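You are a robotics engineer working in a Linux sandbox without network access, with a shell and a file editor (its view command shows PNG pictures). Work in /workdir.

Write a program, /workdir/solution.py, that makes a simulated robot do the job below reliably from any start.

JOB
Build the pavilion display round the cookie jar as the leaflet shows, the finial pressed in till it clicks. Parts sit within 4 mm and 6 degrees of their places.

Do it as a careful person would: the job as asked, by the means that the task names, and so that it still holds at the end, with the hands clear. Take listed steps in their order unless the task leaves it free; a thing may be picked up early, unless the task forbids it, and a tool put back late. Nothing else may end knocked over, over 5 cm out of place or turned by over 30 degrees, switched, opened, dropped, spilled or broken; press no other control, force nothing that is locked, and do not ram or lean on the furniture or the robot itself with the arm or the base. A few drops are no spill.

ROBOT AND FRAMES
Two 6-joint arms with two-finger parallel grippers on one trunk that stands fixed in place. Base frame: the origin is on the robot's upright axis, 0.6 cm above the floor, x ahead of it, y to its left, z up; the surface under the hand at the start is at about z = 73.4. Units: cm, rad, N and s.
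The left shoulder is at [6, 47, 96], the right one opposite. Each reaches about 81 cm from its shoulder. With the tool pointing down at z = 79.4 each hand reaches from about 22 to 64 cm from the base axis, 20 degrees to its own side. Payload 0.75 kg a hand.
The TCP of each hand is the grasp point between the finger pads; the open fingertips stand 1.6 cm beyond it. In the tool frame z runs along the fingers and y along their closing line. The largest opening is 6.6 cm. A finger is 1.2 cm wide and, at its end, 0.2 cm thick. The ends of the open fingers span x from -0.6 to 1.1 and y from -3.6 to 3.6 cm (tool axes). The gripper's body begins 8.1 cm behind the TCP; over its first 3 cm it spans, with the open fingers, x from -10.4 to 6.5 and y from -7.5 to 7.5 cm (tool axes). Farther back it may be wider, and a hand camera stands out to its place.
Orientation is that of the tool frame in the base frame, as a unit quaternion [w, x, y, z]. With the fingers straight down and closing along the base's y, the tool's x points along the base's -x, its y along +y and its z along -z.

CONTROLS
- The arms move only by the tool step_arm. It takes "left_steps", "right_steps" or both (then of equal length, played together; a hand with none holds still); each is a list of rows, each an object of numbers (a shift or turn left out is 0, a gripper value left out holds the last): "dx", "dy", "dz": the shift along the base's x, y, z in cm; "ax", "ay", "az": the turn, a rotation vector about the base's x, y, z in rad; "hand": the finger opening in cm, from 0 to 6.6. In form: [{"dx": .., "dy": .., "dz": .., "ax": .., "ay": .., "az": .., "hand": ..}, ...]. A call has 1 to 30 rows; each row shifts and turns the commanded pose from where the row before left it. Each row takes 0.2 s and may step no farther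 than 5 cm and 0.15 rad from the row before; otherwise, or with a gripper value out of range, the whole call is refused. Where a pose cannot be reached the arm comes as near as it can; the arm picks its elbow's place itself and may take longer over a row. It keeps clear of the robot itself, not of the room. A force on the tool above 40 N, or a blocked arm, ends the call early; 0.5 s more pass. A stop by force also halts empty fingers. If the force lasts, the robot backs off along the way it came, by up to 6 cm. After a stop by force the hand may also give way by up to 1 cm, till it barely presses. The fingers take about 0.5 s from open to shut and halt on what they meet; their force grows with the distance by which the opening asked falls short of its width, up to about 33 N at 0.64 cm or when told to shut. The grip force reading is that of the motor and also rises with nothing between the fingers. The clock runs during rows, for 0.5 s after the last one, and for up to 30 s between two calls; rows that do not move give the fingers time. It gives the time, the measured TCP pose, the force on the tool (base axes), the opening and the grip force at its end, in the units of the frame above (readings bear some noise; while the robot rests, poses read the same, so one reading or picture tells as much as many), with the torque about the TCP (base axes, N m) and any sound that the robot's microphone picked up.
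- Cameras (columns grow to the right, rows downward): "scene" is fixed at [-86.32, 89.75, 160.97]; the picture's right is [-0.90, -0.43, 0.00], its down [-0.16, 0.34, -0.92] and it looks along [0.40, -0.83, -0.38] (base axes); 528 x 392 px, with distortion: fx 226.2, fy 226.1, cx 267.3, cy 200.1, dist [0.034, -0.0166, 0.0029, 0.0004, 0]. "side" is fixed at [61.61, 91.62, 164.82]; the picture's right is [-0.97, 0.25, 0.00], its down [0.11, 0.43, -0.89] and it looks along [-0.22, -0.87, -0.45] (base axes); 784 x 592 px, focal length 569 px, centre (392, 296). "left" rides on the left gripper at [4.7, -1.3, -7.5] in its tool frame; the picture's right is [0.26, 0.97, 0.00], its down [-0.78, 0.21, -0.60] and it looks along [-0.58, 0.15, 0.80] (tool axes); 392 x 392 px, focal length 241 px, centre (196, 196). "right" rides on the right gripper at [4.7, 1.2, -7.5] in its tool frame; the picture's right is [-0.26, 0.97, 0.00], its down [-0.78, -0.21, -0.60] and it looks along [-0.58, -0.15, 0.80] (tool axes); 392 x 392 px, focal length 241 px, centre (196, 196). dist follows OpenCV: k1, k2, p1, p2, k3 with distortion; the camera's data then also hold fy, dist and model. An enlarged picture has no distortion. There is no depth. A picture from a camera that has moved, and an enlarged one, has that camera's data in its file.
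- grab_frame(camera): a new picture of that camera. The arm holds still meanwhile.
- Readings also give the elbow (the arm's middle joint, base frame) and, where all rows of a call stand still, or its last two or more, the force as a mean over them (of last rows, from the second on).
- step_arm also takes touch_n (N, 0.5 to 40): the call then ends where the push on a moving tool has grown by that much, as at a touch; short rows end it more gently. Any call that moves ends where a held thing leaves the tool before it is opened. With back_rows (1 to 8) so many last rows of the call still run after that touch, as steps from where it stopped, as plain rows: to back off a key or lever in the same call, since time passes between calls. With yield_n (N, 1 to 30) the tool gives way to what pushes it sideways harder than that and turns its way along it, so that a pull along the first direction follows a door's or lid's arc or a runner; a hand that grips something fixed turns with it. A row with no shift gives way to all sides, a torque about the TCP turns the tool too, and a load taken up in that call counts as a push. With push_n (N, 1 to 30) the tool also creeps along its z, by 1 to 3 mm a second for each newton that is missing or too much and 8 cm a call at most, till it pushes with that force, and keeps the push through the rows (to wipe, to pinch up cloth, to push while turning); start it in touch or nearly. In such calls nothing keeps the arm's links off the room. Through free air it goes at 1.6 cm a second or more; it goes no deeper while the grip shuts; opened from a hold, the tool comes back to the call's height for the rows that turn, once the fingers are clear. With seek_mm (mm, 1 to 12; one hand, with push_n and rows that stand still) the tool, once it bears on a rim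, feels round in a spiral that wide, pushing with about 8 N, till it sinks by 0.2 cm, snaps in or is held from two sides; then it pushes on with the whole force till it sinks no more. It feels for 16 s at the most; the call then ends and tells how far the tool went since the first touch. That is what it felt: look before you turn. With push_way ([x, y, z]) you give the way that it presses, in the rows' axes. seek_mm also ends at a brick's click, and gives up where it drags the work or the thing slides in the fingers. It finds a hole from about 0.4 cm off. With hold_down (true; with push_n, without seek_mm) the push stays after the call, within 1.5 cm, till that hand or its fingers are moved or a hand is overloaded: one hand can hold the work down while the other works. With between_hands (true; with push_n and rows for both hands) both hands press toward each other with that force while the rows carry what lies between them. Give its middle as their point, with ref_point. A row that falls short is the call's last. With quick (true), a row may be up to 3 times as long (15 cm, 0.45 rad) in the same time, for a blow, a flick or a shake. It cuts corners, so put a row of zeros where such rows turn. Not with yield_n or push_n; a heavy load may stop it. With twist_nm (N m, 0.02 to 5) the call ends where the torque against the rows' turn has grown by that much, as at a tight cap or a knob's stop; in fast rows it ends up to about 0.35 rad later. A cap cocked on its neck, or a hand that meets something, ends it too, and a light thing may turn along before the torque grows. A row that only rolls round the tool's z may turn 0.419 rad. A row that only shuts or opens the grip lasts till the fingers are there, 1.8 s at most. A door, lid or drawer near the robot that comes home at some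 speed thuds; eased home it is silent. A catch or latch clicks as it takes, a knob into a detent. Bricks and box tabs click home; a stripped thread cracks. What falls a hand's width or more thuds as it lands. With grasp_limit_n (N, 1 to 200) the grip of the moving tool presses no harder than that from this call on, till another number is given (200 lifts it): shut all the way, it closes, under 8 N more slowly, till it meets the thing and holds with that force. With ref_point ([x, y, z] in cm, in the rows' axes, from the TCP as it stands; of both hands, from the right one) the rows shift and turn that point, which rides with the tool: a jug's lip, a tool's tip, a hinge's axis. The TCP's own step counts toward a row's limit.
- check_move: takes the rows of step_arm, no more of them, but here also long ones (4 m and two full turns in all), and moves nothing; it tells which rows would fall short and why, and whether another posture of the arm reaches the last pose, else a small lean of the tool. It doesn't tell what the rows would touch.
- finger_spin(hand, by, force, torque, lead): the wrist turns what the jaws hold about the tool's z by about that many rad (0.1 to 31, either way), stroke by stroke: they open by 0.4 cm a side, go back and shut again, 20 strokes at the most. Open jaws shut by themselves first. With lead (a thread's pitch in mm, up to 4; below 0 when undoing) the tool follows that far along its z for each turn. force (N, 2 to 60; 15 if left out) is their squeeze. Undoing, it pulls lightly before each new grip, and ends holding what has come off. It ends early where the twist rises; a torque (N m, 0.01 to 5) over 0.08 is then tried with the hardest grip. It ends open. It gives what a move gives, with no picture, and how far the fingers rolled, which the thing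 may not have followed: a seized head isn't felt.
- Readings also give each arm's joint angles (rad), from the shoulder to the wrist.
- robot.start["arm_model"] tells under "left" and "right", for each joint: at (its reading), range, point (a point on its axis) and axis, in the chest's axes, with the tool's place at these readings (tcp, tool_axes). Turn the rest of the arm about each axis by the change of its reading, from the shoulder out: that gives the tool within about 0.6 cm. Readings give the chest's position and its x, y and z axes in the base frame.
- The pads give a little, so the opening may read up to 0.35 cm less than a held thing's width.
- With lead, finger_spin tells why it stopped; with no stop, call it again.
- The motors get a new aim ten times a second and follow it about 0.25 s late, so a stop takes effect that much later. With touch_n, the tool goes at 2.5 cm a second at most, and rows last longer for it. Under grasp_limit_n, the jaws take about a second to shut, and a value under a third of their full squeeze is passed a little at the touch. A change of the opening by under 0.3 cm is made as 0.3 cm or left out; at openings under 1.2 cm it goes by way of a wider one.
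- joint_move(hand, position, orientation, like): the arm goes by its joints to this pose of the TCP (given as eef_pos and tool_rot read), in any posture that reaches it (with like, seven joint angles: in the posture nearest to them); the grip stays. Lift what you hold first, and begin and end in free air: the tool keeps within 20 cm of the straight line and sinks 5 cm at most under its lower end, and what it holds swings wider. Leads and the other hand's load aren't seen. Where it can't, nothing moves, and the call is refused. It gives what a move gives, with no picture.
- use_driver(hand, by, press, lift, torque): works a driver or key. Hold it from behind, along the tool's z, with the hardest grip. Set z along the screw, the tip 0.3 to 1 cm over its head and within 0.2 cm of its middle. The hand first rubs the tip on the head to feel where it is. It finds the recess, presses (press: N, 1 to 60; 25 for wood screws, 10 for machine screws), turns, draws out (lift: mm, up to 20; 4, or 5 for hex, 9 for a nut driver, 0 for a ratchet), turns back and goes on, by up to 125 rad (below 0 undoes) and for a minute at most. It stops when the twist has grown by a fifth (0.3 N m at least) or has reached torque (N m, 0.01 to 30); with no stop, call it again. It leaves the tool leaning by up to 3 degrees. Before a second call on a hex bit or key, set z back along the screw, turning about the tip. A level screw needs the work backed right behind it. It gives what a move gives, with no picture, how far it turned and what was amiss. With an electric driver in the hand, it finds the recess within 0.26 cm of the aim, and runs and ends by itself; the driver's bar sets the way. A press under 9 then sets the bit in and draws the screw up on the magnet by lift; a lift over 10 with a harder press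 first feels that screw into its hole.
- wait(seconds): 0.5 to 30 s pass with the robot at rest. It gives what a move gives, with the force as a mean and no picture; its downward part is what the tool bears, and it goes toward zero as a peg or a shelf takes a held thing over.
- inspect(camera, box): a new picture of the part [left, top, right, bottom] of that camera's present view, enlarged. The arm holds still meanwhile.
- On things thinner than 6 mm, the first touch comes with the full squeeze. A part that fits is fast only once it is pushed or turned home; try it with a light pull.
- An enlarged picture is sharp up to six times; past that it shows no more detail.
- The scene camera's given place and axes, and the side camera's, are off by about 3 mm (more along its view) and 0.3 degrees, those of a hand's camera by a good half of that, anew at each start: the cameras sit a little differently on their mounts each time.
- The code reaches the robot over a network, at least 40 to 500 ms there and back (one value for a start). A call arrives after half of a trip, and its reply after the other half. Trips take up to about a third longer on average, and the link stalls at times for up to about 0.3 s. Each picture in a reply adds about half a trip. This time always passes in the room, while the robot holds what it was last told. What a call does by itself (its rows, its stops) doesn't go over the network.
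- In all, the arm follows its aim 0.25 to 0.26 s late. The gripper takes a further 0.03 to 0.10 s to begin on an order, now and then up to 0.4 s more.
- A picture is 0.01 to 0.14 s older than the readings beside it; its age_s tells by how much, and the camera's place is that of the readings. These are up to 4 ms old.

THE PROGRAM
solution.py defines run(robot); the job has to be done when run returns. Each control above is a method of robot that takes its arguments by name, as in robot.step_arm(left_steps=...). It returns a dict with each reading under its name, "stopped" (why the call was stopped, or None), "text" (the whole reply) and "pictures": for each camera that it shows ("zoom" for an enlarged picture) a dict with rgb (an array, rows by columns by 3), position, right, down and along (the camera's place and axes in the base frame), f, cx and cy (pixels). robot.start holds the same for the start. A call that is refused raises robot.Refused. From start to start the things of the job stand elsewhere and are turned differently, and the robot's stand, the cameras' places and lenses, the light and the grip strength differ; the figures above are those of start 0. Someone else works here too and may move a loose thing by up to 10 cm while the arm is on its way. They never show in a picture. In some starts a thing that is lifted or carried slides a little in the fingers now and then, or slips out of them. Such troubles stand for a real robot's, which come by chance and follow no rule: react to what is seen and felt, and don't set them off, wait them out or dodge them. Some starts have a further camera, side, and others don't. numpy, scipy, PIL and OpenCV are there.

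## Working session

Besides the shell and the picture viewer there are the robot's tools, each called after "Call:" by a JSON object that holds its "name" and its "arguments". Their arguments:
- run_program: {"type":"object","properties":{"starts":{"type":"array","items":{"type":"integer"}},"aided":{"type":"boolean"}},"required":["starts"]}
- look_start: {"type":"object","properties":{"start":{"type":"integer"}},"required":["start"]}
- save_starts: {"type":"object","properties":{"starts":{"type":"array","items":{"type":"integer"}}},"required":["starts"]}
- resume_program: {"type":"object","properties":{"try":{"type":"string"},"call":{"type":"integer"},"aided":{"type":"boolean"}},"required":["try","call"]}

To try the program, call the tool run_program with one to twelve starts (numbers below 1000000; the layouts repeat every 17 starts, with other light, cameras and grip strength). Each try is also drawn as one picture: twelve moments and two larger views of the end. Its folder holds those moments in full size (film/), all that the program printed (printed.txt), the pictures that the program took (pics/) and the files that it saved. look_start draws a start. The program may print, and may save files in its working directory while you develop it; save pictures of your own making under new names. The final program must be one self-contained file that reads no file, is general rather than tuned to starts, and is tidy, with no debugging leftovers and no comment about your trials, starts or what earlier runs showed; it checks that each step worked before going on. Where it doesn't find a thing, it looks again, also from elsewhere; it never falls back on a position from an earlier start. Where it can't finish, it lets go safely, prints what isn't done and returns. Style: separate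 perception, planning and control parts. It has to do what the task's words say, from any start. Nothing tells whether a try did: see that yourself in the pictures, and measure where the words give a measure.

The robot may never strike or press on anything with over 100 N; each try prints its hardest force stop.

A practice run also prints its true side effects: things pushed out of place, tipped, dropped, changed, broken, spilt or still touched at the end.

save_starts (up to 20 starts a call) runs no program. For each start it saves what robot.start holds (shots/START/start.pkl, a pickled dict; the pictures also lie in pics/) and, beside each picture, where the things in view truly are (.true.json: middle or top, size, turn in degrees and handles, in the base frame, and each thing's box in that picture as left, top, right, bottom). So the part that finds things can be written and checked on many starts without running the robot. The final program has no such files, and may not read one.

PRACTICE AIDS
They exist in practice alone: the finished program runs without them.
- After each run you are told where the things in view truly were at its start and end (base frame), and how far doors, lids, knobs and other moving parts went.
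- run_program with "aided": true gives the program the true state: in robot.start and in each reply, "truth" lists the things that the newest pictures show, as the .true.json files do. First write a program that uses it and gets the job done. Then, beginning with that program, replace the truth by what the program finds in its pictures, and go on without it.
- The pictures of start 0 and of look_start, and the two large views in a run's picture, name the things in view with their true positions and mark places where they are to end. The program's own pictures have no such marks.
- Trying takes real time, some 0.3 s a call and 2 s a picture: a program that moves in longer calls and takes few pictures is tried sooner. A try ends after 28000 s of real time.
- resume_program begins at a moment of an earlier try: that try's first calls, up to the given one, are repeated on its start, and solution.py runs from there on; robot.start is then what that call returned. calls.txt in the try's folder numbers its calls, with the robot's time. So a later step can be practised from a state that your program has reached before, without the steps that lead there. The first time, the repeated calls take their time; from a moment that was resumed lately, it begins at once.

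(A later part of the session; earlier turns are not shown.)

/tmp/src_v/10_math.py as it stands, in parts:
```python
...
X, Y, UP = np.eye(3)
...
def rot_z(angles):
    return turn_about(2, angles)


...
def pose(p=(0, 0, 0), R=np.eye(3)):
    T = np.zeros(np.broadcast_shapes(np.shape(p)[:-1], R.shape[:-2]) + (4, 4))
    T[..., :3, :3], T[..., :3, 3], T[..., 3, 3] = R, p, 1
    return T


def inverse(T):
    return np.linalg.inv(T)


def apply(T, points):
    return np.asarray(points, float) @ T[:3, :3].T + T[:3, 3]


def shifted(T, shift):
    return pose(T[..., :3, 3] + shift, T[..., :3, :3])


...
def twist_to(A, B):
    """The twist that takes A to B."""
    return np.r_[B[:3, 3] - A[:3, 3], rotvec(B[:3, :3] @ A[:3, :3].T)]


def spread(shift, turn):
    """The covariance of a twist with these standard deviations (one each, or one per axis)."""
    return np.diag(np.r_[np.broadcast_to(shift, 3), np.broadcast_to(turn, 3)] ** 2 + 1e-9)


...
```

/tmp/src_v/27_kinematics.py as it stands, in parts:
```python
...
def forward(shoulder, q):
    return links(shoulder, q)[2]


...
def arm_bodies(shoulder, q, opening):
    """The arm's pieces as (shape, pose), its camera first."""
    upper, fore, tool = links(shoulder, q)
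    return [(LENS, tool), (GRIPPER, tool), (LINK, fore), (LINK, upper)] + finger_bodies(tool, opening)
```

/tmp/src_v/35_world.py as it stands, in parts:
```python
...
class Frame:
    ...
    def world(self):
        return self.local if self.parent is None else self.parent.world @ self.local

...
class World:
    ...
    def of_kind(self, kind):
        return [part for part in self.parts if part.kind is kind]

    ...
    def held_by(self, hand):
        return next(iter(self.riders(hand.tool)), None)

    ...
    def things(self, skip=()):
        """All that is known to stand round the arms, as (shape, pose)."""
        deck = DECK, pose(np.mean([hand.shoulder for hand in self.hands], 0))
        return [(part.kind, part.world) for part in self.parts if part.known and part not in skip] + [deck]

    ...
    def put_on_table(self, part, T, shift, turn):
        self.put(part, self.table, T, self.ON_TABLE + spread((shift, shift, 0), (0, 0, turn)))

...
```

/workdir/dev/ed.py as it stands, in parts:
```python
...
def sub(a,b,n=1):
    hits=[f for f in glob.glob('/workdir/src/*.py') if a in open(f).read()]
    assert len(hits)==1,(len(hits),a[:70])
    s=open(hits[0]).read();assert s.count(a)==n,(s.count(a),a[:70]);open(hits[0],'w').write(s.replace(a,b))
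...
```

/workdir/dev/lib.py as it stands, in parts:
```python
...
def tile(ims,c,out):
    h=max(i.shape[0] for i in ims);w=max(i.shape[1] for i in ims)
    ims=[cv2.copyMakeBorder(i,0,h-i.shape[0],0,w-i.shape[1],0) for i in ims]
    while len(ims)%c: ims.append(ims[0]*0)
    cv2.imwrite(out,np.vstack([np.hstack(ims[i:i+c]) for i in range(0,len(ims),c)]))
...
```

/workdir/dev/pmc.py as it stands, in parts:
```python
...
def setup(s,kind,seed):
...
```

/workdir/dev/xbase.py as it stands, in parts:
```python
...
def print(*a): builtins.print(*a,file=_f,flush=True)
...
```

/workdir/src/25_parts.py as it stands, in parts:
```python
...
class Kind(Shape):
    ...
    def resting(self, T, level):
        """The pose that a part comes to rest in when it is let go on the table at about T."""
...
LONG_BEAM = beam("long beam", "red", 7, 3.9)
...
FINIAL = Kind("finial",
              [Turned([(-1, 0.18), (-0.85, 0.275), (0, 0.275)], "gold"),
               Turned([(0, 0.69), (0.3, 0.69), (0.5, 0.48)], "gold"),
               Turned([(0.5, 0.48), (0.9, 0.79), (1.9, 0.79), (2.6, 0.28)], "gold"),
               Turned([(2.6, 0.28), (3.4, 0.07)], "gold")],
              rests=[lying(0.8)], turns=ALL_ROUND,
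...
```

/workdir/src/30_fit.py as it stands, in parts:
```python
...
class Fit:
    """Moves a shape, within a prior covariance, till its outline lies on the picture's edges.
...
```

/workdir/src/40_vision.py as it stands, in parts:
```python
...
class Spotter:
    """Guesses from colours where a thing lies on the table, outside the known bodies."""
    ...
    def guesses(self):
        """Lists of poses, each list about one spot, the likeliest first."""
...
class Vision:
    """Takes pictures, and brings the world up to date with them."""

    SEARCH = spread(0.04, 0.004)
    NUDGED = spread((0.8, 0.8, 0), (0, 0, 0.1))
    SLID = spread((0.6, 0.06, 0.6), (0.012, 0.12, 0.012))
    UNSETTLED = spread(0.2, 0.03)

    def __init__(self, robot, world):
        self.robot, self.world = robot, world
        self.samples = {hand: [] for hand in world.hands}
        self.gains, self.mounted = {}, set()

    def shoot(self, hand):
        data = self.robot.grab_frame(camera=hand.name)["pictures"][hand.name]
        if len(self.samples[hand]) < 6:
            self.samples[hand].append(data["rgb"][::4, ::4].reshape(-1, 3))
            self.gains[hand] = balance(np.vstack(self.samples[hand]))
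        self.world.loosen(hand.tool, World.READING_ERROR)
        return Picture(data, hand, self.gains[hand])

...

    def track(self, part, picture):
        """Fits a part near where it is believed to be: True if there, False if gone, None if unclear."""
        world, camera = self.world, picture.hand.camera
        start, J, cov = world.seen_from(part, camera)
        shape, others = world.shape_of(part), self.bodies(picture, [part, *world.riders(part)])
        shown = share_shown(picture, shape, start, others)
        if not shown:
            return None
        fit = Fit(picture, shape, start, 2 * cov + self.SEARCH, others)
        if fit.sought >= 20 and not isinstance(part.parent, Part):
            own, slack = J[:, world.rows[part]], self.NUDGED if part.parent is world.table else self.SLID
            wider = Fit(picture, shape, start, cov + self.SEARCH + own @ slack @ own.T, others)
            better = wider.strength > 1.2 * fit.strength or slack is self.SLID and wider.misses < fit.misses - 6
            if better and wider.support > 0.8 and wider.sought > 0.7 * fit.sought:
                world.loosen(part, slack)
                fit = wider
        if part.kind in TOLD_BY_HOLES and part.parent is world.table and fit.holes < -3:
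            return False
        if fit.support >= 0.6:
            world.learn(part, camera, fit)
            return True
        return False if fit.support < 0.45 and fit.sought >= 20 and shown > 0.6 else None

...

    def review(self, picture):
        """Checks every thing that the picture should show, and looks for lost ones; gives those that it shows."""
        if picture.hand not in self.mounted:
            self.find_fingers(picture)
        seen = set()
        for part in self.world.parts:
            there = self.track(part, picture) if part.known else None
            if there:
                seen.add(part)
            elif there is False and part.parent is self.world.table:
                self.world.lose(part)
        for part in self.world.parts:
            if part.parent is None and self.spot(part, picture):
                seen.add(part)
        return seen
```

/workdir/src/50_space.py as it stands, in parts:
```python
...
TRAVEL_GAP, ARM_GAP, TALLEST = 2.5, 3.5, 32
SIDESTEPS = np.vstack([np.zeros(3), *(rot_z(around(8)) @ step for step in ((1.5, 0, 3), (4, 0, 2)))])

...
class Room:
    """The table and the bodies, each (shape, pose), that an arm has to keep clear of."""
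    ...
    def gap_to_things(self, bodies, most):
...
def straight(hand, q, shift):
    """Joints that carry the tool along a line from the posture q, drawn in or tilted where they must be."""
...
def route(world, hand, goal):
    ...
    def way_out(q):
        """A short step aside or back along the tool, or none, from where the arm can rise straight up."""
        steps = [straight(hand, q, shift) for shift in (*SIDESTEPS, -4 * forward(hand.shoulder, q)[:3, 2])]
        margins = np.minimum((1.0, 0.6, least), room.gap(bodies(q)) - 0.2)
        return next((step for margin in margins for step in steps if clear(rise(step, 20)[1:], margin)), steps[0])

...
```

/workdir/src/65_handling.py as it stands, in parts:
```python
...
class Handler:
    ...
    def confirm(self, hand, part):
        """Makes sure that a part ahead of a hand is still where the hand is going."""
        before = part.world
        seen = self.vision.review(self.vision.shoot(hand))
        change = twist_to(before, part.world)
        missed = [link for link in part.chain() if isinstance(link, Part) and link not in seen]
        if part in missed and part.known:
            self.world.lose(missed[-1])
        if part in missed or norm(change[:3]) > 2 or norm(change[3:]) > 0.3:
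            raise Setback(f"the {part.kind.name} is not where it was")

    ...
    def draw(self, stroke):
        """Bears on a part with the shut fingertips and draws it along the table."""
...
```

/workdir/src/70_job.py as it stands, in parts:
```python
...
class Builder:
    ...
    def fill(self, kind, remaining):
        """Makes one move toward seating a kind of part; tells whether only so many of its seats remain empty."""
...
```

```bash
cd /workdir/dev; cat t38.py; cat t39.py; cat lib.py; cat ed.py; cat pall.sh
```

```text
from pmc import *
B,w,p=setup(5,FINIAL,0)
T=pose(w.level*UP,rot_z(np.radians(33)))@FINIAL.rests[0];w.put_on_table(p,shifted(T,((30.6,-24.2,0)-apply(T,p.kind.middle))*(1,1,0)),0,0)
_r=lib.route
def route(world,hand,goal):
    r=_r(world,hand,goal)
    if r is None:
        load=world.held_by(hand);th=world.things([load])
        for q0 in(hand.joints,goal):
            print(forward(hand.shoulder,q0)[:3,3],q0)
            for q in straight(hand,q0,24*UP)[::2]:
                b=arm_bodies(hand.shoulder,q,hand.opening);b+=[(load.kind,b[0][1]@load.local)] if load else []
                g=min((round(Room(w.level,[t]).gap_to_things([x],3),2),getattr(t[0],'name','deck')+'/'+'LGFUffp'[j]) for t in th for j,x in enumerate(b));print('   ',g,in_range(hand,q,1),q)
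    return r
lib.route=route
try: B.fill(FINIAL,0)
except Setback: pass
print(o)
from lib import *
D='/workdir/runs/029_start517687/pics/'
rd=lambda n:cv2.imread(D+n+'.png')[...,::-1]
G={h:balance(np.vstack([rd(f'{n:03d}_{h}')[::4,::4].reshape(-1,3) for n in ns])) for h,ns in dict(left=(46,50,54,58,62,66),right=(10,21,24,27,31,35)).items()}
st=pickle.load(open('../shots/3/start.pkl','rb'))
def load(n,h):
    w=new_world(st);w.table.local=pose(74.9*UP);d=json.load(open(D+n+'.json'));hand=w.hands[h=='right']
    for x in w.hands: w.move(x,PARKED)
    w.move(hand,backward(hand.shoulder,camT(d)@inverse(hand.camera.local)));d['rgb']=rd(n)
    V=Vision(None,w);pic=Picture(d,hand,G[h]);V.zoom=lambda *a:pic
    for p in w.of_kind(POST): p.parent=None
    return w,V,pic
if __name__=='__main__':
  for n in('404','406','408','410','412','414','416','418','429','431','559','567','574'):
    w,V,pic=load(n+'_left','left');F=[];o=Vision._best_fit
    V._best_fit=lambda *a:(F.append(o(V,*a)),F[-1])[1]
    print(n,V.spot(w.holder,pic),*[f'{f.support:.2f}/{f.sought}/h{f.holes:.0f}' for f in F],end=' | ')
import pickle,glob,sys,time,json,os
os.environ.setdefault('OMP_NUM_THREADS','1');os.environ.setdefault('OPENBLAS_NUM_THREADS','1')
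for _f in sorted(glob.glob(os.environ.get('SRC','/workdir/src')+'/*.py')): exec(compile(open(_f).read(),_f,'exec'))
np.set_printoptions(precision=3,suppress=True,linewidth=200)
def camT(e):
    R=np.c_[e['right'],e['down'],e['along']];u,_,v=np.linalg.svd(R);return pose(e['position'],u@v)
def gain_of(es): return balance(np.concatenate([e['rgb'][::4,::4].reshape(-1,3) for e in es]))
def kind_of(t): return [k for k in KIT if t['name'].replace('pavilion ','')==k.name][0]
def true_pose(t):
    n=t['name'];c=np.array(t['centre']);R=rot_z(np.radians(t['yaw']));z=t['foot_top_z'][0]
    z=(z+c[2]-t['size'][2]/2+t['foot_top_z'][1]-t['size'][2])/3 if n!='finial' else z
    T=pose([c[0],c[1],z],R)
    if 'plinth' in n: T=T@pose([0,1.2,0])
    if n=='post': T=T@pose([0,0,1.6])
    if 'beam' in n: T=T@pose([0,0,.8])
    if n=='finial': T=pose(c,R@rot_y(-np.radians(t['tilt'])))@pose([0,0,-1.2])
    return T
def draw(pic,fits,s=2):
    im=cv2.resize(pic.rgb.clip(0,255).astype(np.uint8)[...,::-1],None,fx=s,fy=s,interpolation=cv2.INTER_CUBIC)
    for f in fits:
        if f.sought>=f.FEWEST:
            for p,k in zip(f.scan.pixels,f.hits):
                cv2.circle(im,tuple(np.rint(((p+.5)*s-.5)*8).astype(int).tolist()),8,(0,255,0) if k>.5 else (255,0,255),-1,cv2.LINE_AA,3)
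    return im
def tile(ims,c,out):
    h=max(i.shape[0] for i in ims);w=max(i.shape[1] for i in ims)
    ims=[cv2.copyMakeBorder(i,0,h-i.shape[0],0,w-i.shape[1],0) for i in ims]
    while len(ims)%c: ims.append(ims[0]*0)
    cv2.imwrite(out,np.vstack([np.hstack(ims[i:i+c]) for i in range(0,len(ims),c)]))
def q2R(q): return Rotation.from_quat([q[1],q[2],q[3],q[0]]).as_matrix()
def toolT(r,h): return pose(r[h+'_eef_pos'],q2R(r[h+'_tool_rot']))
MOUNT={'left':pose([4.636,-1.243,-7.461],rot([-0.5436,-0.4188,1.2645])),'right':pose([4.70,1.29,-7.563],rot([-0.448,-0.5823,1.7603]))}
def things(s):
    seen={}
    for f in glob.glob(f'/workdir/shots/{s}/pics/*.true.json'):
        for t in json.load(open(f))['things']: seen[(t['name'],tuple(t['centre']))]=t
    return sorted(seen.values(),key=lambda t:t['name'])
import glob
def sub(a,b,n=1):
    hits=[f for f in glob.glob('/workdir/src/*.py') if a in open(f).read()]
    assert len(hits)==1,(len(hits),a[:70])
    s=open(hits[0]).read();assert s.count(a)==n,(s.count(a),a[:70]);open(hits[0],'w').write(s.replace(a,b))
def between(a,z,b):
    "replace from the start of a up to (not including) z"
    hits=[f for f in glob.glob('/workdir/src/*.py') if a in open(f).read()]
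    assert len(hits)==1,(len(hits),a[:70])
    s=open(hits[0]).read();assert s.count(a)==1,a;i=s.index(a);j=s.index(z,i+1) if z else len(s);open(hits[0],'w').write(s[:i]+b+s[j:])
(python psim.py $(echo $@ | tr ' ' '\n' | sed -n '1~2p') > /tmp/a.txt 2>&1 & python psim.py $(echo $@ | tr ' ' '\n' | sed -n '2~2p') > /tmp/b.txt 2>&1; wait); sort -n /tmp/a.txt /tmp/b.txt | sed -E 's/ [a-z]{2}:[lr][0-3]\([0-9.]*\)( |$)/ . /g; s/ [a-z]{2}:[lr][0-3]\([0-9.]*\)( |$)/ . /g; s/\. \././g;s/\. \././g'
```

```bash
cd /workdir; cat src/30_fit.py; cat runs/029_start517687/printed.txt
```

```text
# =============================================================================
# Perception: fitting outlines to the edges in a picture, in the camera's frame
# =============================================================================

TABLE_RGB = np.array([200.0, 180.0, 160.0])
# Middle and spread of each material's (log red/green, log green/blue), once balanced on the table.
CHROMA = {"table": ((0.11, 0.12), (0.04, 0.045)),
          "wood": ((0.38, 0.42), (0.12, 0.15)),
          "pale": ((0.14, 0.34), (0.07, 0.1)),
          "tile": ((0.66, 0.24), (0.17, 0.12)),
          "ridge": ((0.66, 0.2), (0.19, 0.14)),
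          "red": ((0.95, 0.02), (0.28, 0.10)),
          "teal": ((-0.80, 0.02), (0.35, 0.10)),
          "gold": ((0.28, 1.10), (0.18, 0.42)),
          "paper": ((0.0, -0.01), (0.04, 0.05))}
DARK, LIGHT = ("dark", "hole"), ("table", "pale")
EYE = np.zeros(3)


def chroma(rgb):
    logs = np.log(rgb + 4.0)
    return logs[..., :2] - logs[..., 1:]


def balance(pixels):
    """The gains that give the table, the commonest pale surface among the pixels, its usual colour."""
    pixels = pixels[pixels.sum(1) > 250].astype(float)
    tints, middle = chroma(pixels), 1.3 * chroma(TABLE_RGB)
    for radius in (0.1, 0.07, 0.05, 0.05):
        table = norm(tints - middle) <= max(radius, np.percentile(norm(tints - middle), 10))
        middle = np.median(tints[table], 0)
    return TABLE_RGB / np.median(pixels[table], 0)


class Picture:
    """A colour-balanced picture from a hand's camera. Its frame is (right, down, along)."""

    def __init__(self, data, hand, gain):
        self.rgb, self.ceiling = (data["rgb"] * gain).astype(np.float32), 249 * gain
        self.hand, self.readings, self.f = hand, hand.readings, data["f"]
        self.centre = np.array([data["cx"], data["cy"]]) - 0.5
        self.size = np.array(self.rgb.shape[1::-1])

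    def project(self, points):
        return self.f * points[..., :2] / np.maximum(points[..., 2:], 1e-3) + self.centre

    def rays(self, pixels):
        return np.c_[(pixels - self.centre) / self.f, np.ones(len(pixels))]

    def contains(self, pixels, margin=0):
        return ((pixels >= margin) & (pixels <= self.size - 1 - margin)).all(-1)

    def sample(self, pixels, blur):
        pixels = np.clip(pixels, -10, 2000).astype(np.float32)
        return cv2.remap(cv2.GaussianBlur(self.rgb, (0, 0), blur), pixels[..., 0], pixels[..., 1],
                         cv2.INTER_CUBIC, borderMode=cv2.BORDER_REPLICATE).clip(0)

    def likeness(self, rgb, material):
        """From 0 to 1, how well colours match a material. A light one's red and green may be overexposed."""
        if material in DARK:
            return 1 / (1 + (rgb.max(-1) / 105) ** 6)
        middle, width = CHROMA[material]
        off, overexposed = (chroma(rgb) - middle) / width, (rgb > self.ceiling) & (material in LIGHT)
        off[(off < 0) & overexposed[..., :2] & ~overexposed[..., 2:]] = 0
        match = 1 / (1 + ((off ** 2).sum(-1) / 3.5) ** 3)
        return match * (rgb.min(-1) > 170) if material == "paper" else match


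class Scan:
    """Short lines across a shape's expected outline, and the edges found on them."""

    HALF, PEAKS = 32, 4

    def __init__(self, picture, shape, T, others):
        self.picture = picture
        spacing = max(6 * norm(apply(T, shape.middle)) / picture.f, shape.radius / 40)
        spacing = min(spacing, shape.radius / 7)
        points, tangents, normals, materials, runs = shape.outline(inverse(T)[:3, 3], spacing)
        points, tangents, normals = apply(T, points), tangents @ T[:3, :3].T, normals @ T[:3, :3].T
        keep = picture.contains(picture.project(points), 5) & (points[:, 2] > 2)
        keep[keep] = ~hidden_by(others, points[keep] - 0.25 * unit(points[keep]), EYE, 0.03)
        for material in set(materials[keep]):
            rows = keep & (materials == material)
            keep[rows] = ~hidden_by(others + [(shape, T)], 4 * points[rows], EYE, -0.01, material)
        self.points, self.materials, self.runs = points[keep], materials[keep], runs[keep]
        self.pixels, self.scale = picture.project(self.points), picture.f / self.points[:, 2]
        across = np.cross(tangents[keep], self.points)
        across *= (np.sign((across * normals[keep]).sum(1)) / (norm(across[:, :2]) + 1e-9))[:, None]
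        self.normals = across[:, :2]
        self.jacobian = np.c_[across, np.cross(self.points - T[:3, 3], across)] * self.scale[:, None]

    def measure(self, cov):
        """Scores edges along each line, as far out as the covariance lets the outline lie."""
        self.sigma = np.sqrt(((self.jacobian @ cov) * self.jacobian).sum(1))
        self.step = float(np.clip(2.6 * np.percentile(self.sigma, 80) / (self.HALF - 5), 0.8, 6))
        offsets = np.arange(-self.HALF, self.HALF + 1) * self.step
        lines = self.pixels[:, None] + offsets[:, None] * self.normals[:, None]
        along = self.normals[:, None, ::-1] * (-1.6, 1.6)
        rgb = self.picture.sample(np.concatenate([lines - along, lines, lines + along]), 0.35 + 0.35 * self.step)
        rgb = rgb.reshape(3, *lines.shape[:2], 3).mean(0)
        slope = norm(np.roll(rgb, -1, 1) - np.roll(rgb, 1, 1))
        inner = (np.roll(rgb, 2, 1) + np.roll(rgb, 3, 1)) / 2
        outer = (np.roll(rgb, -2, 1) + np.roll(rgb, -3, 1)) / 2
        brighter = np.log((outer.sum(-1) + 30) / (inner.sum(-1) + 30))
        contrast = np.hypot(norm(chroma(outer) - chroma(inner)) / 0.12, brighter / 0.3)
        match = np.empty_like(slope)
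        for material in set(self.materials):
            rows = self.materials == material
            inside, outside = (self.picture.likeness(side[rows], material) for side in (inner, outer))
            if material in DARK:
                outside = np.clip(1.15 - brighter[rows] / 0.4, 0, 1.15)
            match[rows] = inside * (1 - 0.8 * outside)
        before, after = np.roll(slope, 1, 1), np.roll(slope, -1, 1)
        sharp = slope / cv2.dilate(slope + 1e-6, np.ones((1, 7), np.uint8))
        score = match * contrast ** 2 / (1 + contrast ** 2) * sharp ** 2
        score *= (slope >= before) & (slope > after) & self.picture.contains(lines, 2)
        score[:, :4] = score[:, -4:] = 0
        self.profile = score.astype(np.float32)
        exact = offsets + self.step * (after - before) / np.maximum(2 * (2 * slope - before - after), 1e-6)
        best = np.argsort(-score, 1)[:, :self.PEAKS]
        self.scores = np.take_along_axis(score, best, 1)
        self.offsets = np.take_along_axis(exact, best, 1) * (self.scores > 0)
        self.noise = np.hypot(0.7 * self.step, 0.025 * self.scale)
        bias = np.hypot(0.2 * self.step, 0.01 * self.scale)
        self.variance = self.noise ** 2 / 4 + np.bincount(self.runs)[self.runs] * bias ** 2

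    def nearness(self, twists, width):
        """For each twist of the shape, how well each line's edges agree with it."""
        moved = (twists @ self.jacobian.T)[..., None]
        return self.scores * np.exp(-0.5 * ((self.offsets - moved) / width[:, None]) ** 2)


class Fit:
    """Moves a shape, within a prior covariance, till its outline lies on the picture's edges.

    It gives the pose, and what the picture alone says about a twist from it, as an information matrix
    and a pull. sought: the number of outline points looked for. support: the share of them that was
    found. strength: how clear their edges are. holes: the evidence for the shape's holes, or, from near, against.
    """

    CLUTTER, FEWEST = 0.06, 12
    # The ridge stands out little from the tiles, so a miss on its outline counts only for this much.
    FAINT = 0.4

    def __init__(self, picture, shape, start, cov, others):
        self.shape, self.pose = shape, start
        self.prior, self.moved = np.linalg.inv(cov), np.zeros(6)
        for starts in (30, 10, 4, 1, 1):
            self.scan = Scan(picture, shape, self.pose, others)
            self.sought = len(self.scan.points)
            if self.sought < self.FEWEST:
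                self.support = self.strength = self.holes = 0.0
                return
            self.scan.measure(cov)
            change = self._solve(cov, starts)
            self.pose = twisted(self.pose, change)
            self.moved = twist_to(start, self.pose)
            if np.abs(self.scan.jacobian @ change).max() < 2.5 and self.scan.step < 1:
                break
            cov = 9 * np.linalg.inv(self.information + 9 * self.prior) + 0.02 * cov
        self.pull = self.prior @ self.moved

    @property
    def misses(self):
        return (1 - self.support) * self.sought

    @property
    def merit(self):
        """Ranks rival fits of one thing. Holes count most, as they tell which way round it lies."""
        return (self.support - 0.6) * self.sought + 3 * self.holes if self.support else -np.inf

    def _solve(self, cov, starts):
        scan, J = self.scan, self.scan.jacobian
        x = np.vstack([np.zeros(6), self._guesses(cov, starts - 1)])
        for slack in (0.3, 0.2, 0.13, 0.08, 0.05, 0.03, 0.01, 0, 0, 0):
            width = np.hypot(scan.noise, slack * scan.sigma)
            near = scan.nearness(x, width)
            near /= self.CLUTTER + near.sum(-1, keepdims=True)
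            near /= (scan.variance + width ** 2 - scan.noise ** 2)[:, None]
            information = (J.T * near.sum(-1)[:, None]) @ J
            pull = (near * scan.offsets).sum(-1) @ J - self.prior @ self.moved
            x = np.linalg.solve(information + self.prior, pull[..., None])[..., 0]
        near = scan.nearness(x, scan.noise).sum(-1)
        evidence = np.log1p(near / self.CLUTTER)
        best = np.argmax(evidence.sum(1) - self._cost(x))
        self.hits = np.minimum(near[best] / (2 * self.CLUTTER), 1)
        misses = (1 - self.hits) * np.where(scan.materials == "ridge", self.FAINT, 1)
        self.support, self.strength = self.hits.sum() / (self.hits + misses).sum(), evidence[best].mean()
        self.holes = (self.hits - np.clip((scan.scale - 6) / 16, 0, 0.5))[scan.materials == "hole"].sum()
        self.information = information[best]
        return x[best]

    def _guesses(self, cov, count):
        """The most promising of many random twists."""
        scan = self.scan
        draws = np.random.default_rng(0).standard_normal((60 * count, 6))
        draws = draws * np.linspace(0.3, 1.3, len(draws))[:, None] @ np.linalg.cholesky(cov).T
        width = 2 * int(np.clip(np.median(scan.sigma) / scan.step / 4, 1, 3)) + 1
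        wide = np.log1p(cv2.dilate(scan.profile, np.ones((1, width), np.uint8)) / self.CLUTTER)
        columns = np.clip(np.rint(draws @ scan.jacobian.T / scan.step) + Scan.HALF, 0, 2 * Scan.HALF)
        worth = cv2.blur(wide, (width, 1))[np.arange(len(wide)), columns.astype(int)].sum(1)
        return draws[np.argsort(self._cost(draws) - worth)[:count]]

    def _cost(self, changes):
        total = changes + self.moved
        return 1.5 * ((total @ self.prior) * total).sum(1)


Trying again, because the long beam could not be set down where it should go.
Trying again, because the long beam is not where it was.
Trying again, because the long beam is not where it was.
Trying again, because the long beam is not where it was.
Trying again, because the long beam is not where it was.
Trying again, because the long beam is not where it was.
Stopped, because the long beam is not where it was. Not done: long beam, short beam, short beam, wide roof, steep roof, finial, the click.
```

```bash
cd /workdir/dev; cat > /tmp/e.py <<'EOF'
from ed import *
sub("for step in ((1.5, 0, 3), (4, 0, 2)))])","for step in ((1.5, 0, 3), (4, 0, 2), (0.8, 0, 2)))])")
EOF
PYTHONPATH=. python /tmp/e.py; time python t38.py 2>&1 | tail -30; ls ../runs/029_start517687/pics | grep png | tail -30 | tr '\n' ' '
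```

```text
    (3, 'cookie jar/F') True [ 0.034  0.323  2.23  -0.27   0.998 -0.348]
    (3, 'cookie jar/F') True [ 0.034  0.241  2.219 -0.256  1.088 -0.376]
    (3, 'cookie jar/F') True [ 0.034  0.164  2.2   -0.245  1.181 -0.402]
    (3, 'cookie jar/F') True [ 0.034  0.096  2.17  -0.237  1.276 -0.427]
    (3, 'cookie jar/F') True [ 0.034  0.036  2.132 -0.231  1.371 -0.45 ]
    (3, 'cookie jar/F') True [ 0.034 -0.015  2.086 -0.228  1.466 -0.473]
    (3, 'cookie jar/F') True [ 0.034 -0.057  2.031 -0.226  1.561 -0.495]
    (3, 'cookie jar/F') True [ 0.034 -0.09   1.967 -0.227  1.654 -0.516]
    (3, 'cookie jar/F') True [ 0.034 -0.114  1.896 -0.23   1.747 -0.538]
[ 30.262 -23.68   77.908] [ 1.003  0.462  2.052 -0.531  0.897 -0.752]
    (np.float64(0.51), 'wide roof/G') True [ 1.003  0.462  2.052 -0.531  0.897 -0.752]
    (np.float64(-0.3), 'wide roof/G') True [ 1.003  0.387  2.048 -0.502  0.967 -0.801]
    (np.float64(-0.18), 'wide roof/G') True [ 1.003  0.317  2.035 -0.477  1.041 -0.847]
    (np.float64(0.29), 'wide roof/f') True [ 1.003  0.252  2.013 -0.456  1.118 -0.892]
    (np.float64(0.79), 'wide roof/f') True [ 1.003  0.195  1.982 -0.439  1.197 -0.933]
    (np.float64(0.97), 'wide roof/f') True [ 1.003  0.145  1.942 -0.426  1.279 -0.973]
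    (np.float64(2.12), 'wide roof/f') True [ 1.003  0.102  1.894 -0.417  1.361 -1.011]
    (3, 'cookie jar/F') True [ 1.003  0.068  1.838 -0.411  1.445 -1.048]
    (3, 'cookie jar/F') True [ 1.003  0.042  1.773 -0.407  1.528 -1.085]
[ 30.52  -50.662  79.608] [ 0.034  0.323  2.23  -0.27   0.998 -0.348]
    (3, 'cookie jar/F') True [ 0.034  0.323  2.23  -0.27   0.998 -0.348]
    (3, 'cookie jar/F') True [ 0.034  0.241  2.219 -0.256  1.088 -0.376]
    (3, 'cookie jar/F') True [ 0.034  0.164  2.2   -0.245  1.181 -0.402]
    (3, 'cookie jar/F') True [ 0.034  0.096  2.17  -0.237  1.276 -0.427]
    (3, 'cookie jar/F') True [ 0.034  0.036  2.132 -0.231  1.371 -0.45 ]
    (3, 'cookie jar/F') True [ 0.034 -0.015  2.086 -0.228  1.466 -0.473]
    (3, 'cookie jar/F') True [ 0.034 -0.057  2.031 -0.226  1.561 -0.495]
    (3, 'cookie jar/F') True [ 0.034 -0.09   1.967 -0.227  1.654 -0.516]
    (3, 'cookie jar/F') True [ 0.034 -0.114  1.896 -0.23   1.747 -0.538]
['fi:r11(0.5>0.5)*', '<THE RIGHT ARM HAS NO CLEAR WAY>', '<THE FINIAL COULD NOT BE SET DOWN WHERE IT SHOULD GO>']
549_left.png 550_left.png 559_left.png 560_zoom.png 563_right.png 567_left.png 568_zoom.png 571_right.png 574_left.png 575_zoom.png 579_right.png 583_left.png 584_zoom.png 585_zoom.png 587_left.png 588_zoom.png 591_right.png 594_left.png 595_zoom.png 596_zoom.png 598_left.png 599_zoom.png 602_right.png 606_left.png 607_zoom.png 608_zoom.png 610_left.png 611_zoom.png 612_zoom.png 615_right.png 
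real	0m27.154s
user	0m21.445s
sys	0m5.698s
```

View /workdir/runs/029_start517687/pics/563_right.png

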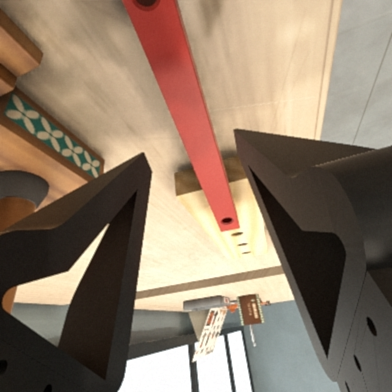

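```bash
cd /workdir/dev; cat > /tmp/e.py <<'EOF'
from ed import *
sub("for step in ((1.5, 0, 3), (4, 0, 2), (0.8, 0, 2)))])","for step in ((1.5, 0, 3), (4, 0, 2)))])")
EOF
PYTHONPATH=. python /tmp/e.py
cat > t40.py <<'EOF'
from pmc import *
B,w,p=setup(5,FINIAL,0)
T=pose(w.level*UP,rot_z(np.radians(33)))@FINIAL.rests[0];w.put_on_table(p,shifted(T,((30.6,-24.2,0)-apply(T,p.kind.middle))*(1,1,0)),0,0)
_r=lib.route
def route(world,hand,goal):
    r=_r(world,hand,goal)
    if r is None:
        load=world.held_by(hand);th=world.things([load]);room=Room(w.level,th)
        def bodies(q):
            b=arm_bodies(hand.shoulder,q,hand.opening);return b+([(load.kind,b[0][1]@load.local)] if load else [])
        q0=hand.joints;z=forward(hand.shoulder,q0)[:3,2];print('axis',z)
        for s in [*SIDESTEPS,*(-d*z for d in (2,4,5,6,8)),*(-5*z+e for e in SIDESTEPS)]:
            a=straight(hand,q0,s);b=straight(hand,a[-1],20*UP)
            gs=[min((round(float(Room(w.level,[t]).gap_to_things(bodies(q),3)),2),getattr(t[0],'name','deck')) for t in th) for q in [*a,*b]]
            print(s,min(gs[:len(a)]),min(gs[len(a):]))
        sys.exit()
    else: print('route',[forward(hand.shoulder,q)[:3,3].round(1).tolist() for q in r[-6:]])
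    return r
lib.route=route
B.fill(FINIAL,0)
EOF
python t40.py 2>&1 | tail -50
```

```text
route [[29.1, -21.9, 86.6], [29.1, -21.9, 85.3], [29.1, -21.9, 83.9], [29.1, -21.9, 82.5], [29.1, -21.9, 81.1], [29.1, -21.9, 81.1]]
axis [ 0.237 -0.365 -0.9  ]
[0. 0. 0.] (0.51, 'wide roof') (-0.63, 'wide roof')
[1.5 0.  3. ] (-1.15, 'wide roof') (-1.48, 'wide roof')
[1.061 1.061 3.   ] (-0.87, 'wide roof') (-1.21, 'wide roof')
[0.  1.5 3. ] (-0.12, 'wide roof') (-0.56, 'wide roof')
[-1.061  1.061  3.   ] (0.36, 'wide roof') (0.13, 'wide roof')
[-1.5  0.   3. ] (0.35, 'wide roof') (0.19, 'wide roof')
[-1.061 -1.061  3.   ] (0.11, 'wide roof') (-0.13, 'wide roof')
[-0.  -1.5  3. ] (-0.69, 'wide roof') (-0.98, 'wide roof')
[ 1.061 -1.061  3.   ] (-1.23, 'wide roof') (-1.4, 'wide roof')
[4. 0. 2.] (-1.47, 'wide roof') (-2.04, 'wide roof')
[2.828 2.828 2.   ] (-1.15, 'wide roof') (-1.71, 'wide roof')
[0. 4. 2.] (0.38, 'wide roof') (-0.15, 'wide roof')
[-2.828  2.828  2.   ] (-0.25, 'deck') (-0.25, 'deck')
[-4.  0.  2.] (-0.6, 'deck') (-0.6, 'deck')
[-2.828 -2.828  2.   ] (-0.48, 'deck') (-0.48, 'deck')
[-0. -4.  2.] (-0.69, 'wide roof') (-1.1, 'wide roof')
[ 2.828 -2.828  2.   ] (-1.47, 'wide roof') (-2.03, 'wide roof')
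[-0.474  0.73   1.801] (0.26, 'wide roof') (-0.32, 'wide roof')
[-0.948  1.459  3.602] (0.26, 'wide roof') (-0.02, 'wide roof')
[-1.184  1.824  4.502] (0.26, 'wide roof') (0.26, 'wide roof')
[-1.421  2.189  5.403] (0.26, 'wide roof') (0.51, 'wide roof')
[-1.895  2.918  7.204] (0.26, 'wide roof') (1.96, 'wide roof')
[-1.184  1.824  4.502] (0.26, 'wide roof') (0.26, 'wide roof')
[0.316 1.824 7.502] (-0.58, 'wide roof') (0.47, 'wide roof')
[-0.124  2.885  7.502] (-0.36, 'wide roof') (0.9, 'wide roof')
[-1.184  3.324  7.502] (0.04, 'wide roof') (1.66, 'wide roof')
[-2.245  2.885  7.502] (0.31, 'wide roof') (2.29, 'wide roof')
[-2.684  1.824  7.502] (0.35, 'wide roof') (2.38, 'wide roof')
[-2.245  0.763  7.502] (0.13, 'wide roof') (1.98, 'wide roof')
[-1.184  0.324  7.502] (-0.22, 'wide roof') (1.22, 'wide roof')
[-0.124  0.763  7.502] (-0.41, 'wide roof') (0.55, 'wide roof')
[2.816 1.824 6.502] (-1.54, 'wide roof') (-1.18, 'wide roof')
[1.644 4.652 6.502] (-1.03, 'wide roof') (0.03, 'wide roof')
[-1.184  5.824  6.502] (0.34, 'wide roof') (1.46, 'wide roof')
[-4.013  4.652  6.502] (0.03, 'deck') (2.46, 'wide roof')
[-5.184  1.824  6.502] (-0.21, 'deck') (2.18, 'deck')
[-4.013 -1.004  6.502] (0.42, 'deck') (1.96, 'wide roof')
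[-1.184 -2.176  6.502] (-0.26, 'wide roof') (0.67, 'wide roof')
[ 1.644 -1.004  6.502] (-1.33, 'wide roof') (-0.87, 'wide roof')
```

```bash
cd /workdir/dev; cat > /tmp/e.py <<'EOF'
from ed import *
sub("-4 * forward(hand.shoulder, q)[:3, 2])]","-6 * forward(hand.shoulder, q)[:3, 2])]")
sub('''        if fit.sought >= 20 and not isinstance(part.parent, Part):
            own, slack = J[:, world.rows[part]], self.NUDGED if part.parent is world.table else self.SLID
            wider = Fit(picture, shape, start, cov + self.SEARCH + own @ slack @ own.T, others)
''','''        if fit.sought >= 20 and not isinstance(part.parent, Part):
            own, slack = J[:, world.rows[part]], on_table if part.parent is world.table else self.SLID
            wider = Fit(picture, shape, start, cov + self.SEARCH + own @ slack @ own.T, others)
''')
sub('''    def track(self, part, picture):
        """Fits a part near where it is believed to be: True if there, False if gone, None if unclear."""
''','''    def track(self, part, picture, on_table=NUDGED):
        """Fits a part near where it is believed to be: True if there, False if gone, None if unclear.

        on_table is how far off that place a part on the table may lie.
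        """
''')
sub('''    SLID = spread(''','''    PROPPED = spread(0.8, 0.12)
    SLID = spread(''')
EOF
PYTHONPATH=. python /tmp/e.py; python t38.py 2>&1 | tail -3; sed -n 555,570p ../runs/029_start517687/calls.txt | cut -c1-200; cat ../runs/029_start517687/pics/563_right.json; ls ../runs/029_start517687
```

```text
['fi:r11(0.5>0.5)*']
555 840.3 s inspect
556 840.7 s inspect
557 844.0 s step_arm
558 844.2 s grab_frame
559 844.6 s inspect
560 845.1 s inspect
561 850.3 s step_arm
562 855.0 s step_arm
563 855.1 s grab_frame
564 860.1 s step_arm
565 860.9 s joint_move
{"position": [34.18, -6.95, 86.31], "right": [-0.8856, 0.4326, 0.1695], "down": [0.3392, 0.3526, 0.8722], "along": [0.3174, 0.8298, -0.4589], "f": 241.0, "cx": 196.0, "cy": 196.0, "age_s": 0.02}calls.txt
film
film.png
pics
printed.txt
solution.py
```

```bash
cd /workdir/dev; cat > /tmp/e.py <<'EOF'
from ed import *
sub('''    def review(self, picture):
        """Checks every thing that the picture should show, and looks for lost ones; gives those that it shows."""
''','''    def review(self, picture, wanted=None):
        """Checks every thing that the picture should show, and looks for lost ones; gives those that it shows.

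        A wanted part may also lie with one end on another thing.
        """
''')
sub('''            there = self.track(part, picture) if part.known else None
''','''            there = self.track(part, picture) if part.known else None
            if not there and part is wanted and part.parent is self.world.table:
                there = self.track(part, picture, self.PROPPED)
''')
sub('''        seen = self.vision.review(self.vision.shoot(hand))
''','''        seen = self.vision.review(self.vision.shoot(hand), part)
''')
EOF
PYTHONPATH=. python /tmp/e.py
cat > t41.py <<'EOF'
from t39 import *
ims=[]
for n in ('563','571','579','591','602'):
    w,V,pic=load(n+'_right','right');hand=pic.hand;b=w.of_kind(LONG_BEAM)[0]
    best=None
    for gs in Spotter(pic,LONG_BEAM,LONG_BEAM,w.level+1,V.bodies(pic)).guesses():
        for T in gs:
            f=Fit(pic,LONG_BEAM,inverse(hand.camera.world)@T,spread(1.5,.15),V.bodies(pic))
            f=Fit(pic,LONG_BEAM,f.pose,spread(1,.1),V.bodies(pic))
            if best is None or f.merit>best.merit: best=f
    T=hand.camera.world@best.pose
    lo=apply(T,LONG_BEAM.corners)[:,2].min()
    print(n,best.support,best.sought,T[:3,3],'tilt',T[2,0],lo)
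    ims.append(draw(pic,[best],1))
    for sh in ((0,0,0),(.6,0,0),(0,.8,0),(-.6,-.6,0)):
        out=[]
        for slack in (V.NUDGED,V.PROPPED):
            w,V,pic=load(n+'_right','right');b=w.of_kind(LONG_BEAM)[0];w.cov*=.003;w.table.local=pose(lo*UP)
            w.put_on_table(b,shifted(LONG_BEAM.resting(T,lo),np.array(sh)),.15,.02)
            r=V.track(b,pic,slack);out.append((r,twist_to(T,b.world).round(2).tolist()))
        print('  ',*out)
tile(ims,3,'/tmp/o.png')
EOF
python t41.py
```

```text
563 0.9942693052571299 106 [37.117  3.152 77.883] tilt 0.19993533618077433 75.39142284892566
   (None, [0.0, 0.0, -1.69, -0.21, -0.0, 0.0]) (False, [0.0, 0.0, -1.69, -0.21, -0.0, 0.0])
   (None, [0.6, 0.0, -1.69, -0.21, -0.0, 0.0]) (True, [0.01, 0.01, -0.03, 0.0, 0.0, 0.0])
   (False, [0.0, 0.8, -1.69, -0.21, -0.0, 0.0]) (True, [0.05, 0.18, -0.1, 0.01, 0.01, 0.0])
   (None, [-0.6, -0.6, -1.69, -0.21, -0.0, 0.0]) (True, [0.09, 0.36, -0.14, 0.0, 0.02, 0.0])
571 0.9935769855546532 103 [37.25   3.669 77.714] tilt 0.19731810975238634 75.22279142445967
   (None, [0.0, 0.0, -1.69, -0.21, -0.03, 0.0]) (True, [0.08, -0.01, -0.92, 0.0, 0.12, 0.02])
   (None, [0.6, 0.0, -1.69, -0.21, -0.03, 0.0]) (False, [0.6, 0.0, -1.69, -0.21, -0.03, 0.0])
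   (False, [0.0, 0.8, -1.69, -0.21, -0.03, 0.0]) (True, [0.08, 0.33, -0.13, 0.0, 0.02, 0.0])
   (False, [-0.6, -0.6, -1.69, -0.21, -0.03, 0.0]) (True, [-0.08, -0.34, 0.05, 0.0, -0.01, -0.0])
579 0.9813181873111199 107 [36.905  3.862 77.547] tilt 0.19827088491754405 75.04583138795994
   (None, [0.0, 0.0, -1.7, -0.21, -0.04, -0.0]) (True, [0.02, 0.09, -0.04, -0.0, 0.0, -0.0])
   (False, [0.6, 0.0, -1.7, -0.21, -0.04, -0.0]) (True, [0.04, 0.14, -0.09, 0.0, 0.01, 0.0])
   (False, [0.0, 0.8, -1.7, -0.21, -0.04, -0.0]) (True, [0.05, 0.22, -0.08, -0.01, 0.01, -0.0])
   (False, [-0.6, -0.6, -1.7, -0.21, -0.04, -0.0]) (True, [-0.02, -0.04, 0.02, -0.01, -0.01, -0.0])
591 0.9979057787490708 102 [36.92   3.794 77.444] tilt -0.21344839171034263 74.817784848426
   (False, [0.0, 0.0, -1.83, -0.22, -0.03, -0.0]) (False, [0.0, 0.0, -1.83, -0.22, -0.03, -0.0])
   (False, [0.6, 0.0, -1.83, -0.22, -0.03, -0.0]) (False, [0.6, 0.0, -1.83, -0.22, -0.03, -0.0])
   (False, [0.0, 0.8, -1.83, -0.22, -0.03, -0.0]) (True, [0.04, 0.19, -0.13, 0.0, 0.01, 0.0])
   (False, [-0.6, -0.6, -1.83, -0.22, -0.03, -0.0]) (True, [-0.02, -0.07, -0.01, 0.0, -0.0, -0.0])
602 0.9907334679360364 97 [37.267  3.71  77.666] tilt -0.1963769669336197 75.18366296765345
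   (None, [0.0, 0.0, -1.68, -0.21, -0.03, 0.0]) (True, [-0.24, -1.2, -0.37, 0.02, 0.01, 0.01])
   (None, [0.6, 0.0, -1.68, -0.21, -0.03, 0.0]) (True, [-0.23, -1.17, -0.37, 0.02, 0.01, 0.01])
   (None, [0.0, 0.8, -1.68, -0.21, -0.03, 0.0]) (True, [-0.13, -0.36, 0.34, -0.04, -0.02, -0.01])
   (None, [-0.6, -0.6, -1.68, -0.21, -0.03, 0.0]) (True, [-0.26, -0.87, 0.31, -0.01, -0.02, -0.01])
```

```bash
cd /workdir/dev; cat > /tmp/e.py <<'EOF'
from ed import *
sub("PROPPED = spread(0.8, 0.12)","PROPPED = spread((0.7, 0.7, 1.3), (0.16, 0.16, 0.08))")
EOF
PYTHONPATH=. python /tmp/e.py; python t41.py | sed -E 's/^   \([A-Za-z]+, \[[^]]*\]\)//'; cat sv2.py | head -60
```

```text
563 0.9942693052571299 106 [37.117  3.152 77.883] tilt 0.19993533618077433 75.39142284892566
 (True, [-0.0, 0.0, -0.01, 0.0, 0.0, -0.0])
 (True, [0.15, 0.3, -0.94, -0.01, 0.12, 0.02])
 (True, [-0.0, 0.01, -0.0, -0.0, -0.0, -0.0])
 (True, [0.06, 0.25, -0.08, -0.0, 0.01, 0.0])
571 0.9935769855546532 103 [37.25   3.669 77.714] tilt 0.19731810975238634 75.22279142445967
 (True, [-0.08, -0.32, 0.05, 0.0, -0.01, -0.0])
 (True, [0.1, 0.01, -0.95, 0.01, 0.12, 0.02])
 (True, [0.08, 0.32, -0.11, 0.0, 0.02, 0.0])
 (True, [-0.09, -0.34, 0.07, 0.0, -0.01, -0.0])
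579 0.9813181873111199 107 [36.905  3.862 77.547] tilt 0.19827088491754405 75.04583138795994
 (True, [0.01, 0.05, -0.02, -0.0, 0.0, 0.0])
 (True, [0.03, 0.09, -0.04, -0.0, 0.0, 0.0])
 (True, [0.04, 0.17, -0.03, -0.01, 0.0, -0.0])
 (True, [-0.02, -0.08, 0.03, -0.0, -0.0, -0.0])
591 0.9979057787490708 102 [36.92   3.794 77.444] tilt -0.21344839171034263 74.817784848426
 (False, [0.0, 0.0, -1.83, -0.22, -0.03, -0.0])
 (False, [0.6, 0.0, -1.83, -0.22, -0.03, -0.0])
 (True, [0.03, 0.12, -0.05, -0.0, 0.0, 0.0])
 (True, [-0.03, -0.1, 0.04, -0.0, -0.01, -0.0])
602 0.9907334679360364 97 [37.267  3.71  77.666] tilt -0.1963769669336197 75.18366296765345
 (True, [-0.02, -0.08, -0.03, 0.01, -0.0, -0.0])
 (True, [-0.33, -1.72, -0.46, 0.01, 0.0, 0.0])
 (True, [0.04, 0.17, -0.07, 0.0, 0.01, 0.0])
 (True, [-0.09, -0.39, 0.04, 0.01, -0.01, -0.0])
from rp import *
def errs(world,truth):
    o=[];E=[]
    for p in world.parts:
        if p.kind is POST: continue
        if not p.known: o.append(p.kind.name+' LOST');continue
        c=[true_pose(t) for t in truth if kind_of(t) is p.kind]
        if not c: continue
        T=min(c,key=lambda T:norm(T[:3,3]-p.world[:3,3]));T=p.kind.nearest_copy(T,p.world);E.append((p,twist_to(T,p.world)))
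    m=np.median([e[:2] for p,e in E],0)
    for p,e in E:
        if p.kind is not LEAFLET and (norm(e[:2]-m)>.9 or norm(e[3:])>.12): o.append(f"{p.kind.name} BAD {norm(e[:2]-m):.1f}/{np.degrees(norm(e[3:])):.0f}")
    return '; '.join(o)
F=[];_l=World.learn
def learn(s,f,c,fit): F.append(fit);_l(s,f,c,fit)
World.learn=learn
_t=Vision.track
def tr(s,p,pic):
    r=_t(s,p,pic)
    if r is False: L.append(f'!{p.kind.name[:6]}')
    return r
Vision.track=tr
_s=Vision.spot
def sp(s,p,pic):
    r=_s(s,p,pic)
    if r and p.kind in TOLD_BY_HOLES: L.append(f'{i}{p.kind.name[:2].upper()}{F[-1].support*100:.0f}h{F[-1].holes:.0f}')
    return r
Vision.spot=sp
Z=[];A=[];_b=Vision._best_fit;_i=Fit.__init__
def ini(s,*a): _i(s,*a);A.append(s)
Fit.__init__=ini
def bf(s,p,G,pic,o):
    A.clear();r=_b(s,p,G,pic,o)
    if os.environ.get('K','#') in p.kind.name and r.support>.72:
        print(' ',i,round(pic.f),[f'{x.support:.2f}/{x.sought}/h{x.holes:.0f}/s{x.strength:.2f}'+'*'*(x is r) for x in A]);Z.append(draw(pic,[r],1))
    return r
Vision._best_fit=bf
for name in sys.argv[1:]:
    R=Run(name);end=int([l for l in open(R.dir+'/out.txt') if 'SURVEYED' in l][0].split(']')[0][1:]);ns=[n for n in sorted(R.files) if n<=end]
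    world=new_world(R.start);L=[];t=time.time();groups=[]
    for n in ns:
        d=dict(R.snaps[n]['cam'],rgb=cv2.imread(R.files[n])[...,::-1],n=n,h=R.snaps[n]['hand'],q=[h.readings for h in R.world(n).hands])
        if groups and np.allclose(groups[-1][0]['q'],d['q']): groups[-1].append(d)
        else: groups.append([d])
    class Rb:
        start=R.start
        def grab_frame(s,camera): return {'pictures':{camera:g[0]}}
        def inspect(s,camera,box):
            e=g[0];k=392/(box[2]-box[0]);o=dict(f=e['f']*k,cx=(e['cx']-box[0])*k,cy=(e['cy']-box[1])*k,rgb=np.zeros((392,392,3),np.uint8))
            for z in sorted(g,key=lambda z:z['f']):
                s=o['f']/z['f'];cv2.warpAffine(np.ascontiguousarray(z['rgb']),np.array([[s,0,o['cx']-.5-s*(z['cx']-.5)],[0,s,o['cy']-.5-s*(z['cy']-.5)]]),(392,392),o['rgb'],cv2.INTER_CUBIC,cv2.BORDER_TRANSPARENT)
            return {'pictures':{'zoom':o}}
    v=Vision(Rb(),world)
    for i,g in enumerate(groups):
        for h,q in zip(world.hands,g[0]['q']): world.move(h,q)
        v.review(v.shoot(world.hands[g[0]['h']=='right']))
    W=R.world(max(R.files));lf=world.of_kind(LEAFLET)[0];LF=W.of_kind(LEAFLET)[0]
    e=twist_to(LF.world,lf.world) if lf.known and LF.known else np.full(6,np.nan)
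    if world.holder.known and W.holder.known and norm(world.holder.middle-W.holder.middle)<2: e[:3]-=world.holder.middle-W.holder.middle
    print(name,f'{world.level-W.level:.2f} {len(world.riders(None))} {norm(e[:2]):.2f} {np.degrees(e[5]):.1f} {np.degrees(max(np.abs(a.offsets-b.offsets).max() for a,b in zip(world.hands,W.hands))):.2f} {time.time()-t:.0f}',*[l for l in L if l[0]=='!'],flush=True)
```

```bash
cd /workdir/dev; (python sv2.py $(cd ../runs; ls -d 026_*) > /tmp/sa.txt 2>&1 & python sv2.py $(cd ../runs; ls -d 027_*) > /tmp/sb.txt 2>&1; wait); cat /tmp/sa.txt /tmp/sb.txt
```

```text
026_start157212 -0.02 0 0.11 0.4 0.22 11
026_start3988 -0.02 0 0.14 0.1 0.43 7
026_start428074 -0.08 0 0.10 -0.2 0.38 9
026_start537386 -0.09 0 0.21 0.1 0.19 11
026_start553580 -0.03 0 0.11 -0.1 0.28 11
026_start564233 0.15 0 0.19 0.2 0.26 8
026_start620214 0.04 0 0.26 0.1 0.28 9
026_start694454 -0.02 0 0.15 0.0 0.46 8
026_start794646 0.16 0 0.04 0.1 0.37 8
026_start801562 0.13 0 0.07 -0.0 0.63 11
026_start811655 -0.13 0 0.11 0.1 0.27 11
026_start84136 0.13 0 0.22 0.2 0.33 8
027_start1025 -0.04 1 0.10 0.0 0.18 11
027_start121449 -0.19 0 0.20 0.1 0.88 9
027_start278122 -0.02 0 0.28 0.3 0.28 9
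027_start305683 0.04 0 0.15 -0.0 0.27 9
027_start347982 -0.14 0 0.07 0.0 0.62 10
027_start517846 -0.05 0 0.14 -0.0 0.55 11
027_start53898 0.00 0 0.21 0.0 0.35 12
027_start553098 -0.04 1 nan nan 0.32 10 !leafle
027_start620214 0.09 0 0.24 0.2 0.27 9
027_start692378 -0.10 0 0.23 0.3 0.32 10
027_start794646 0.03 0 0.08 0.0 0.32 8
027_start84136 0.15 0 0.33 0.2 0.40 7
```

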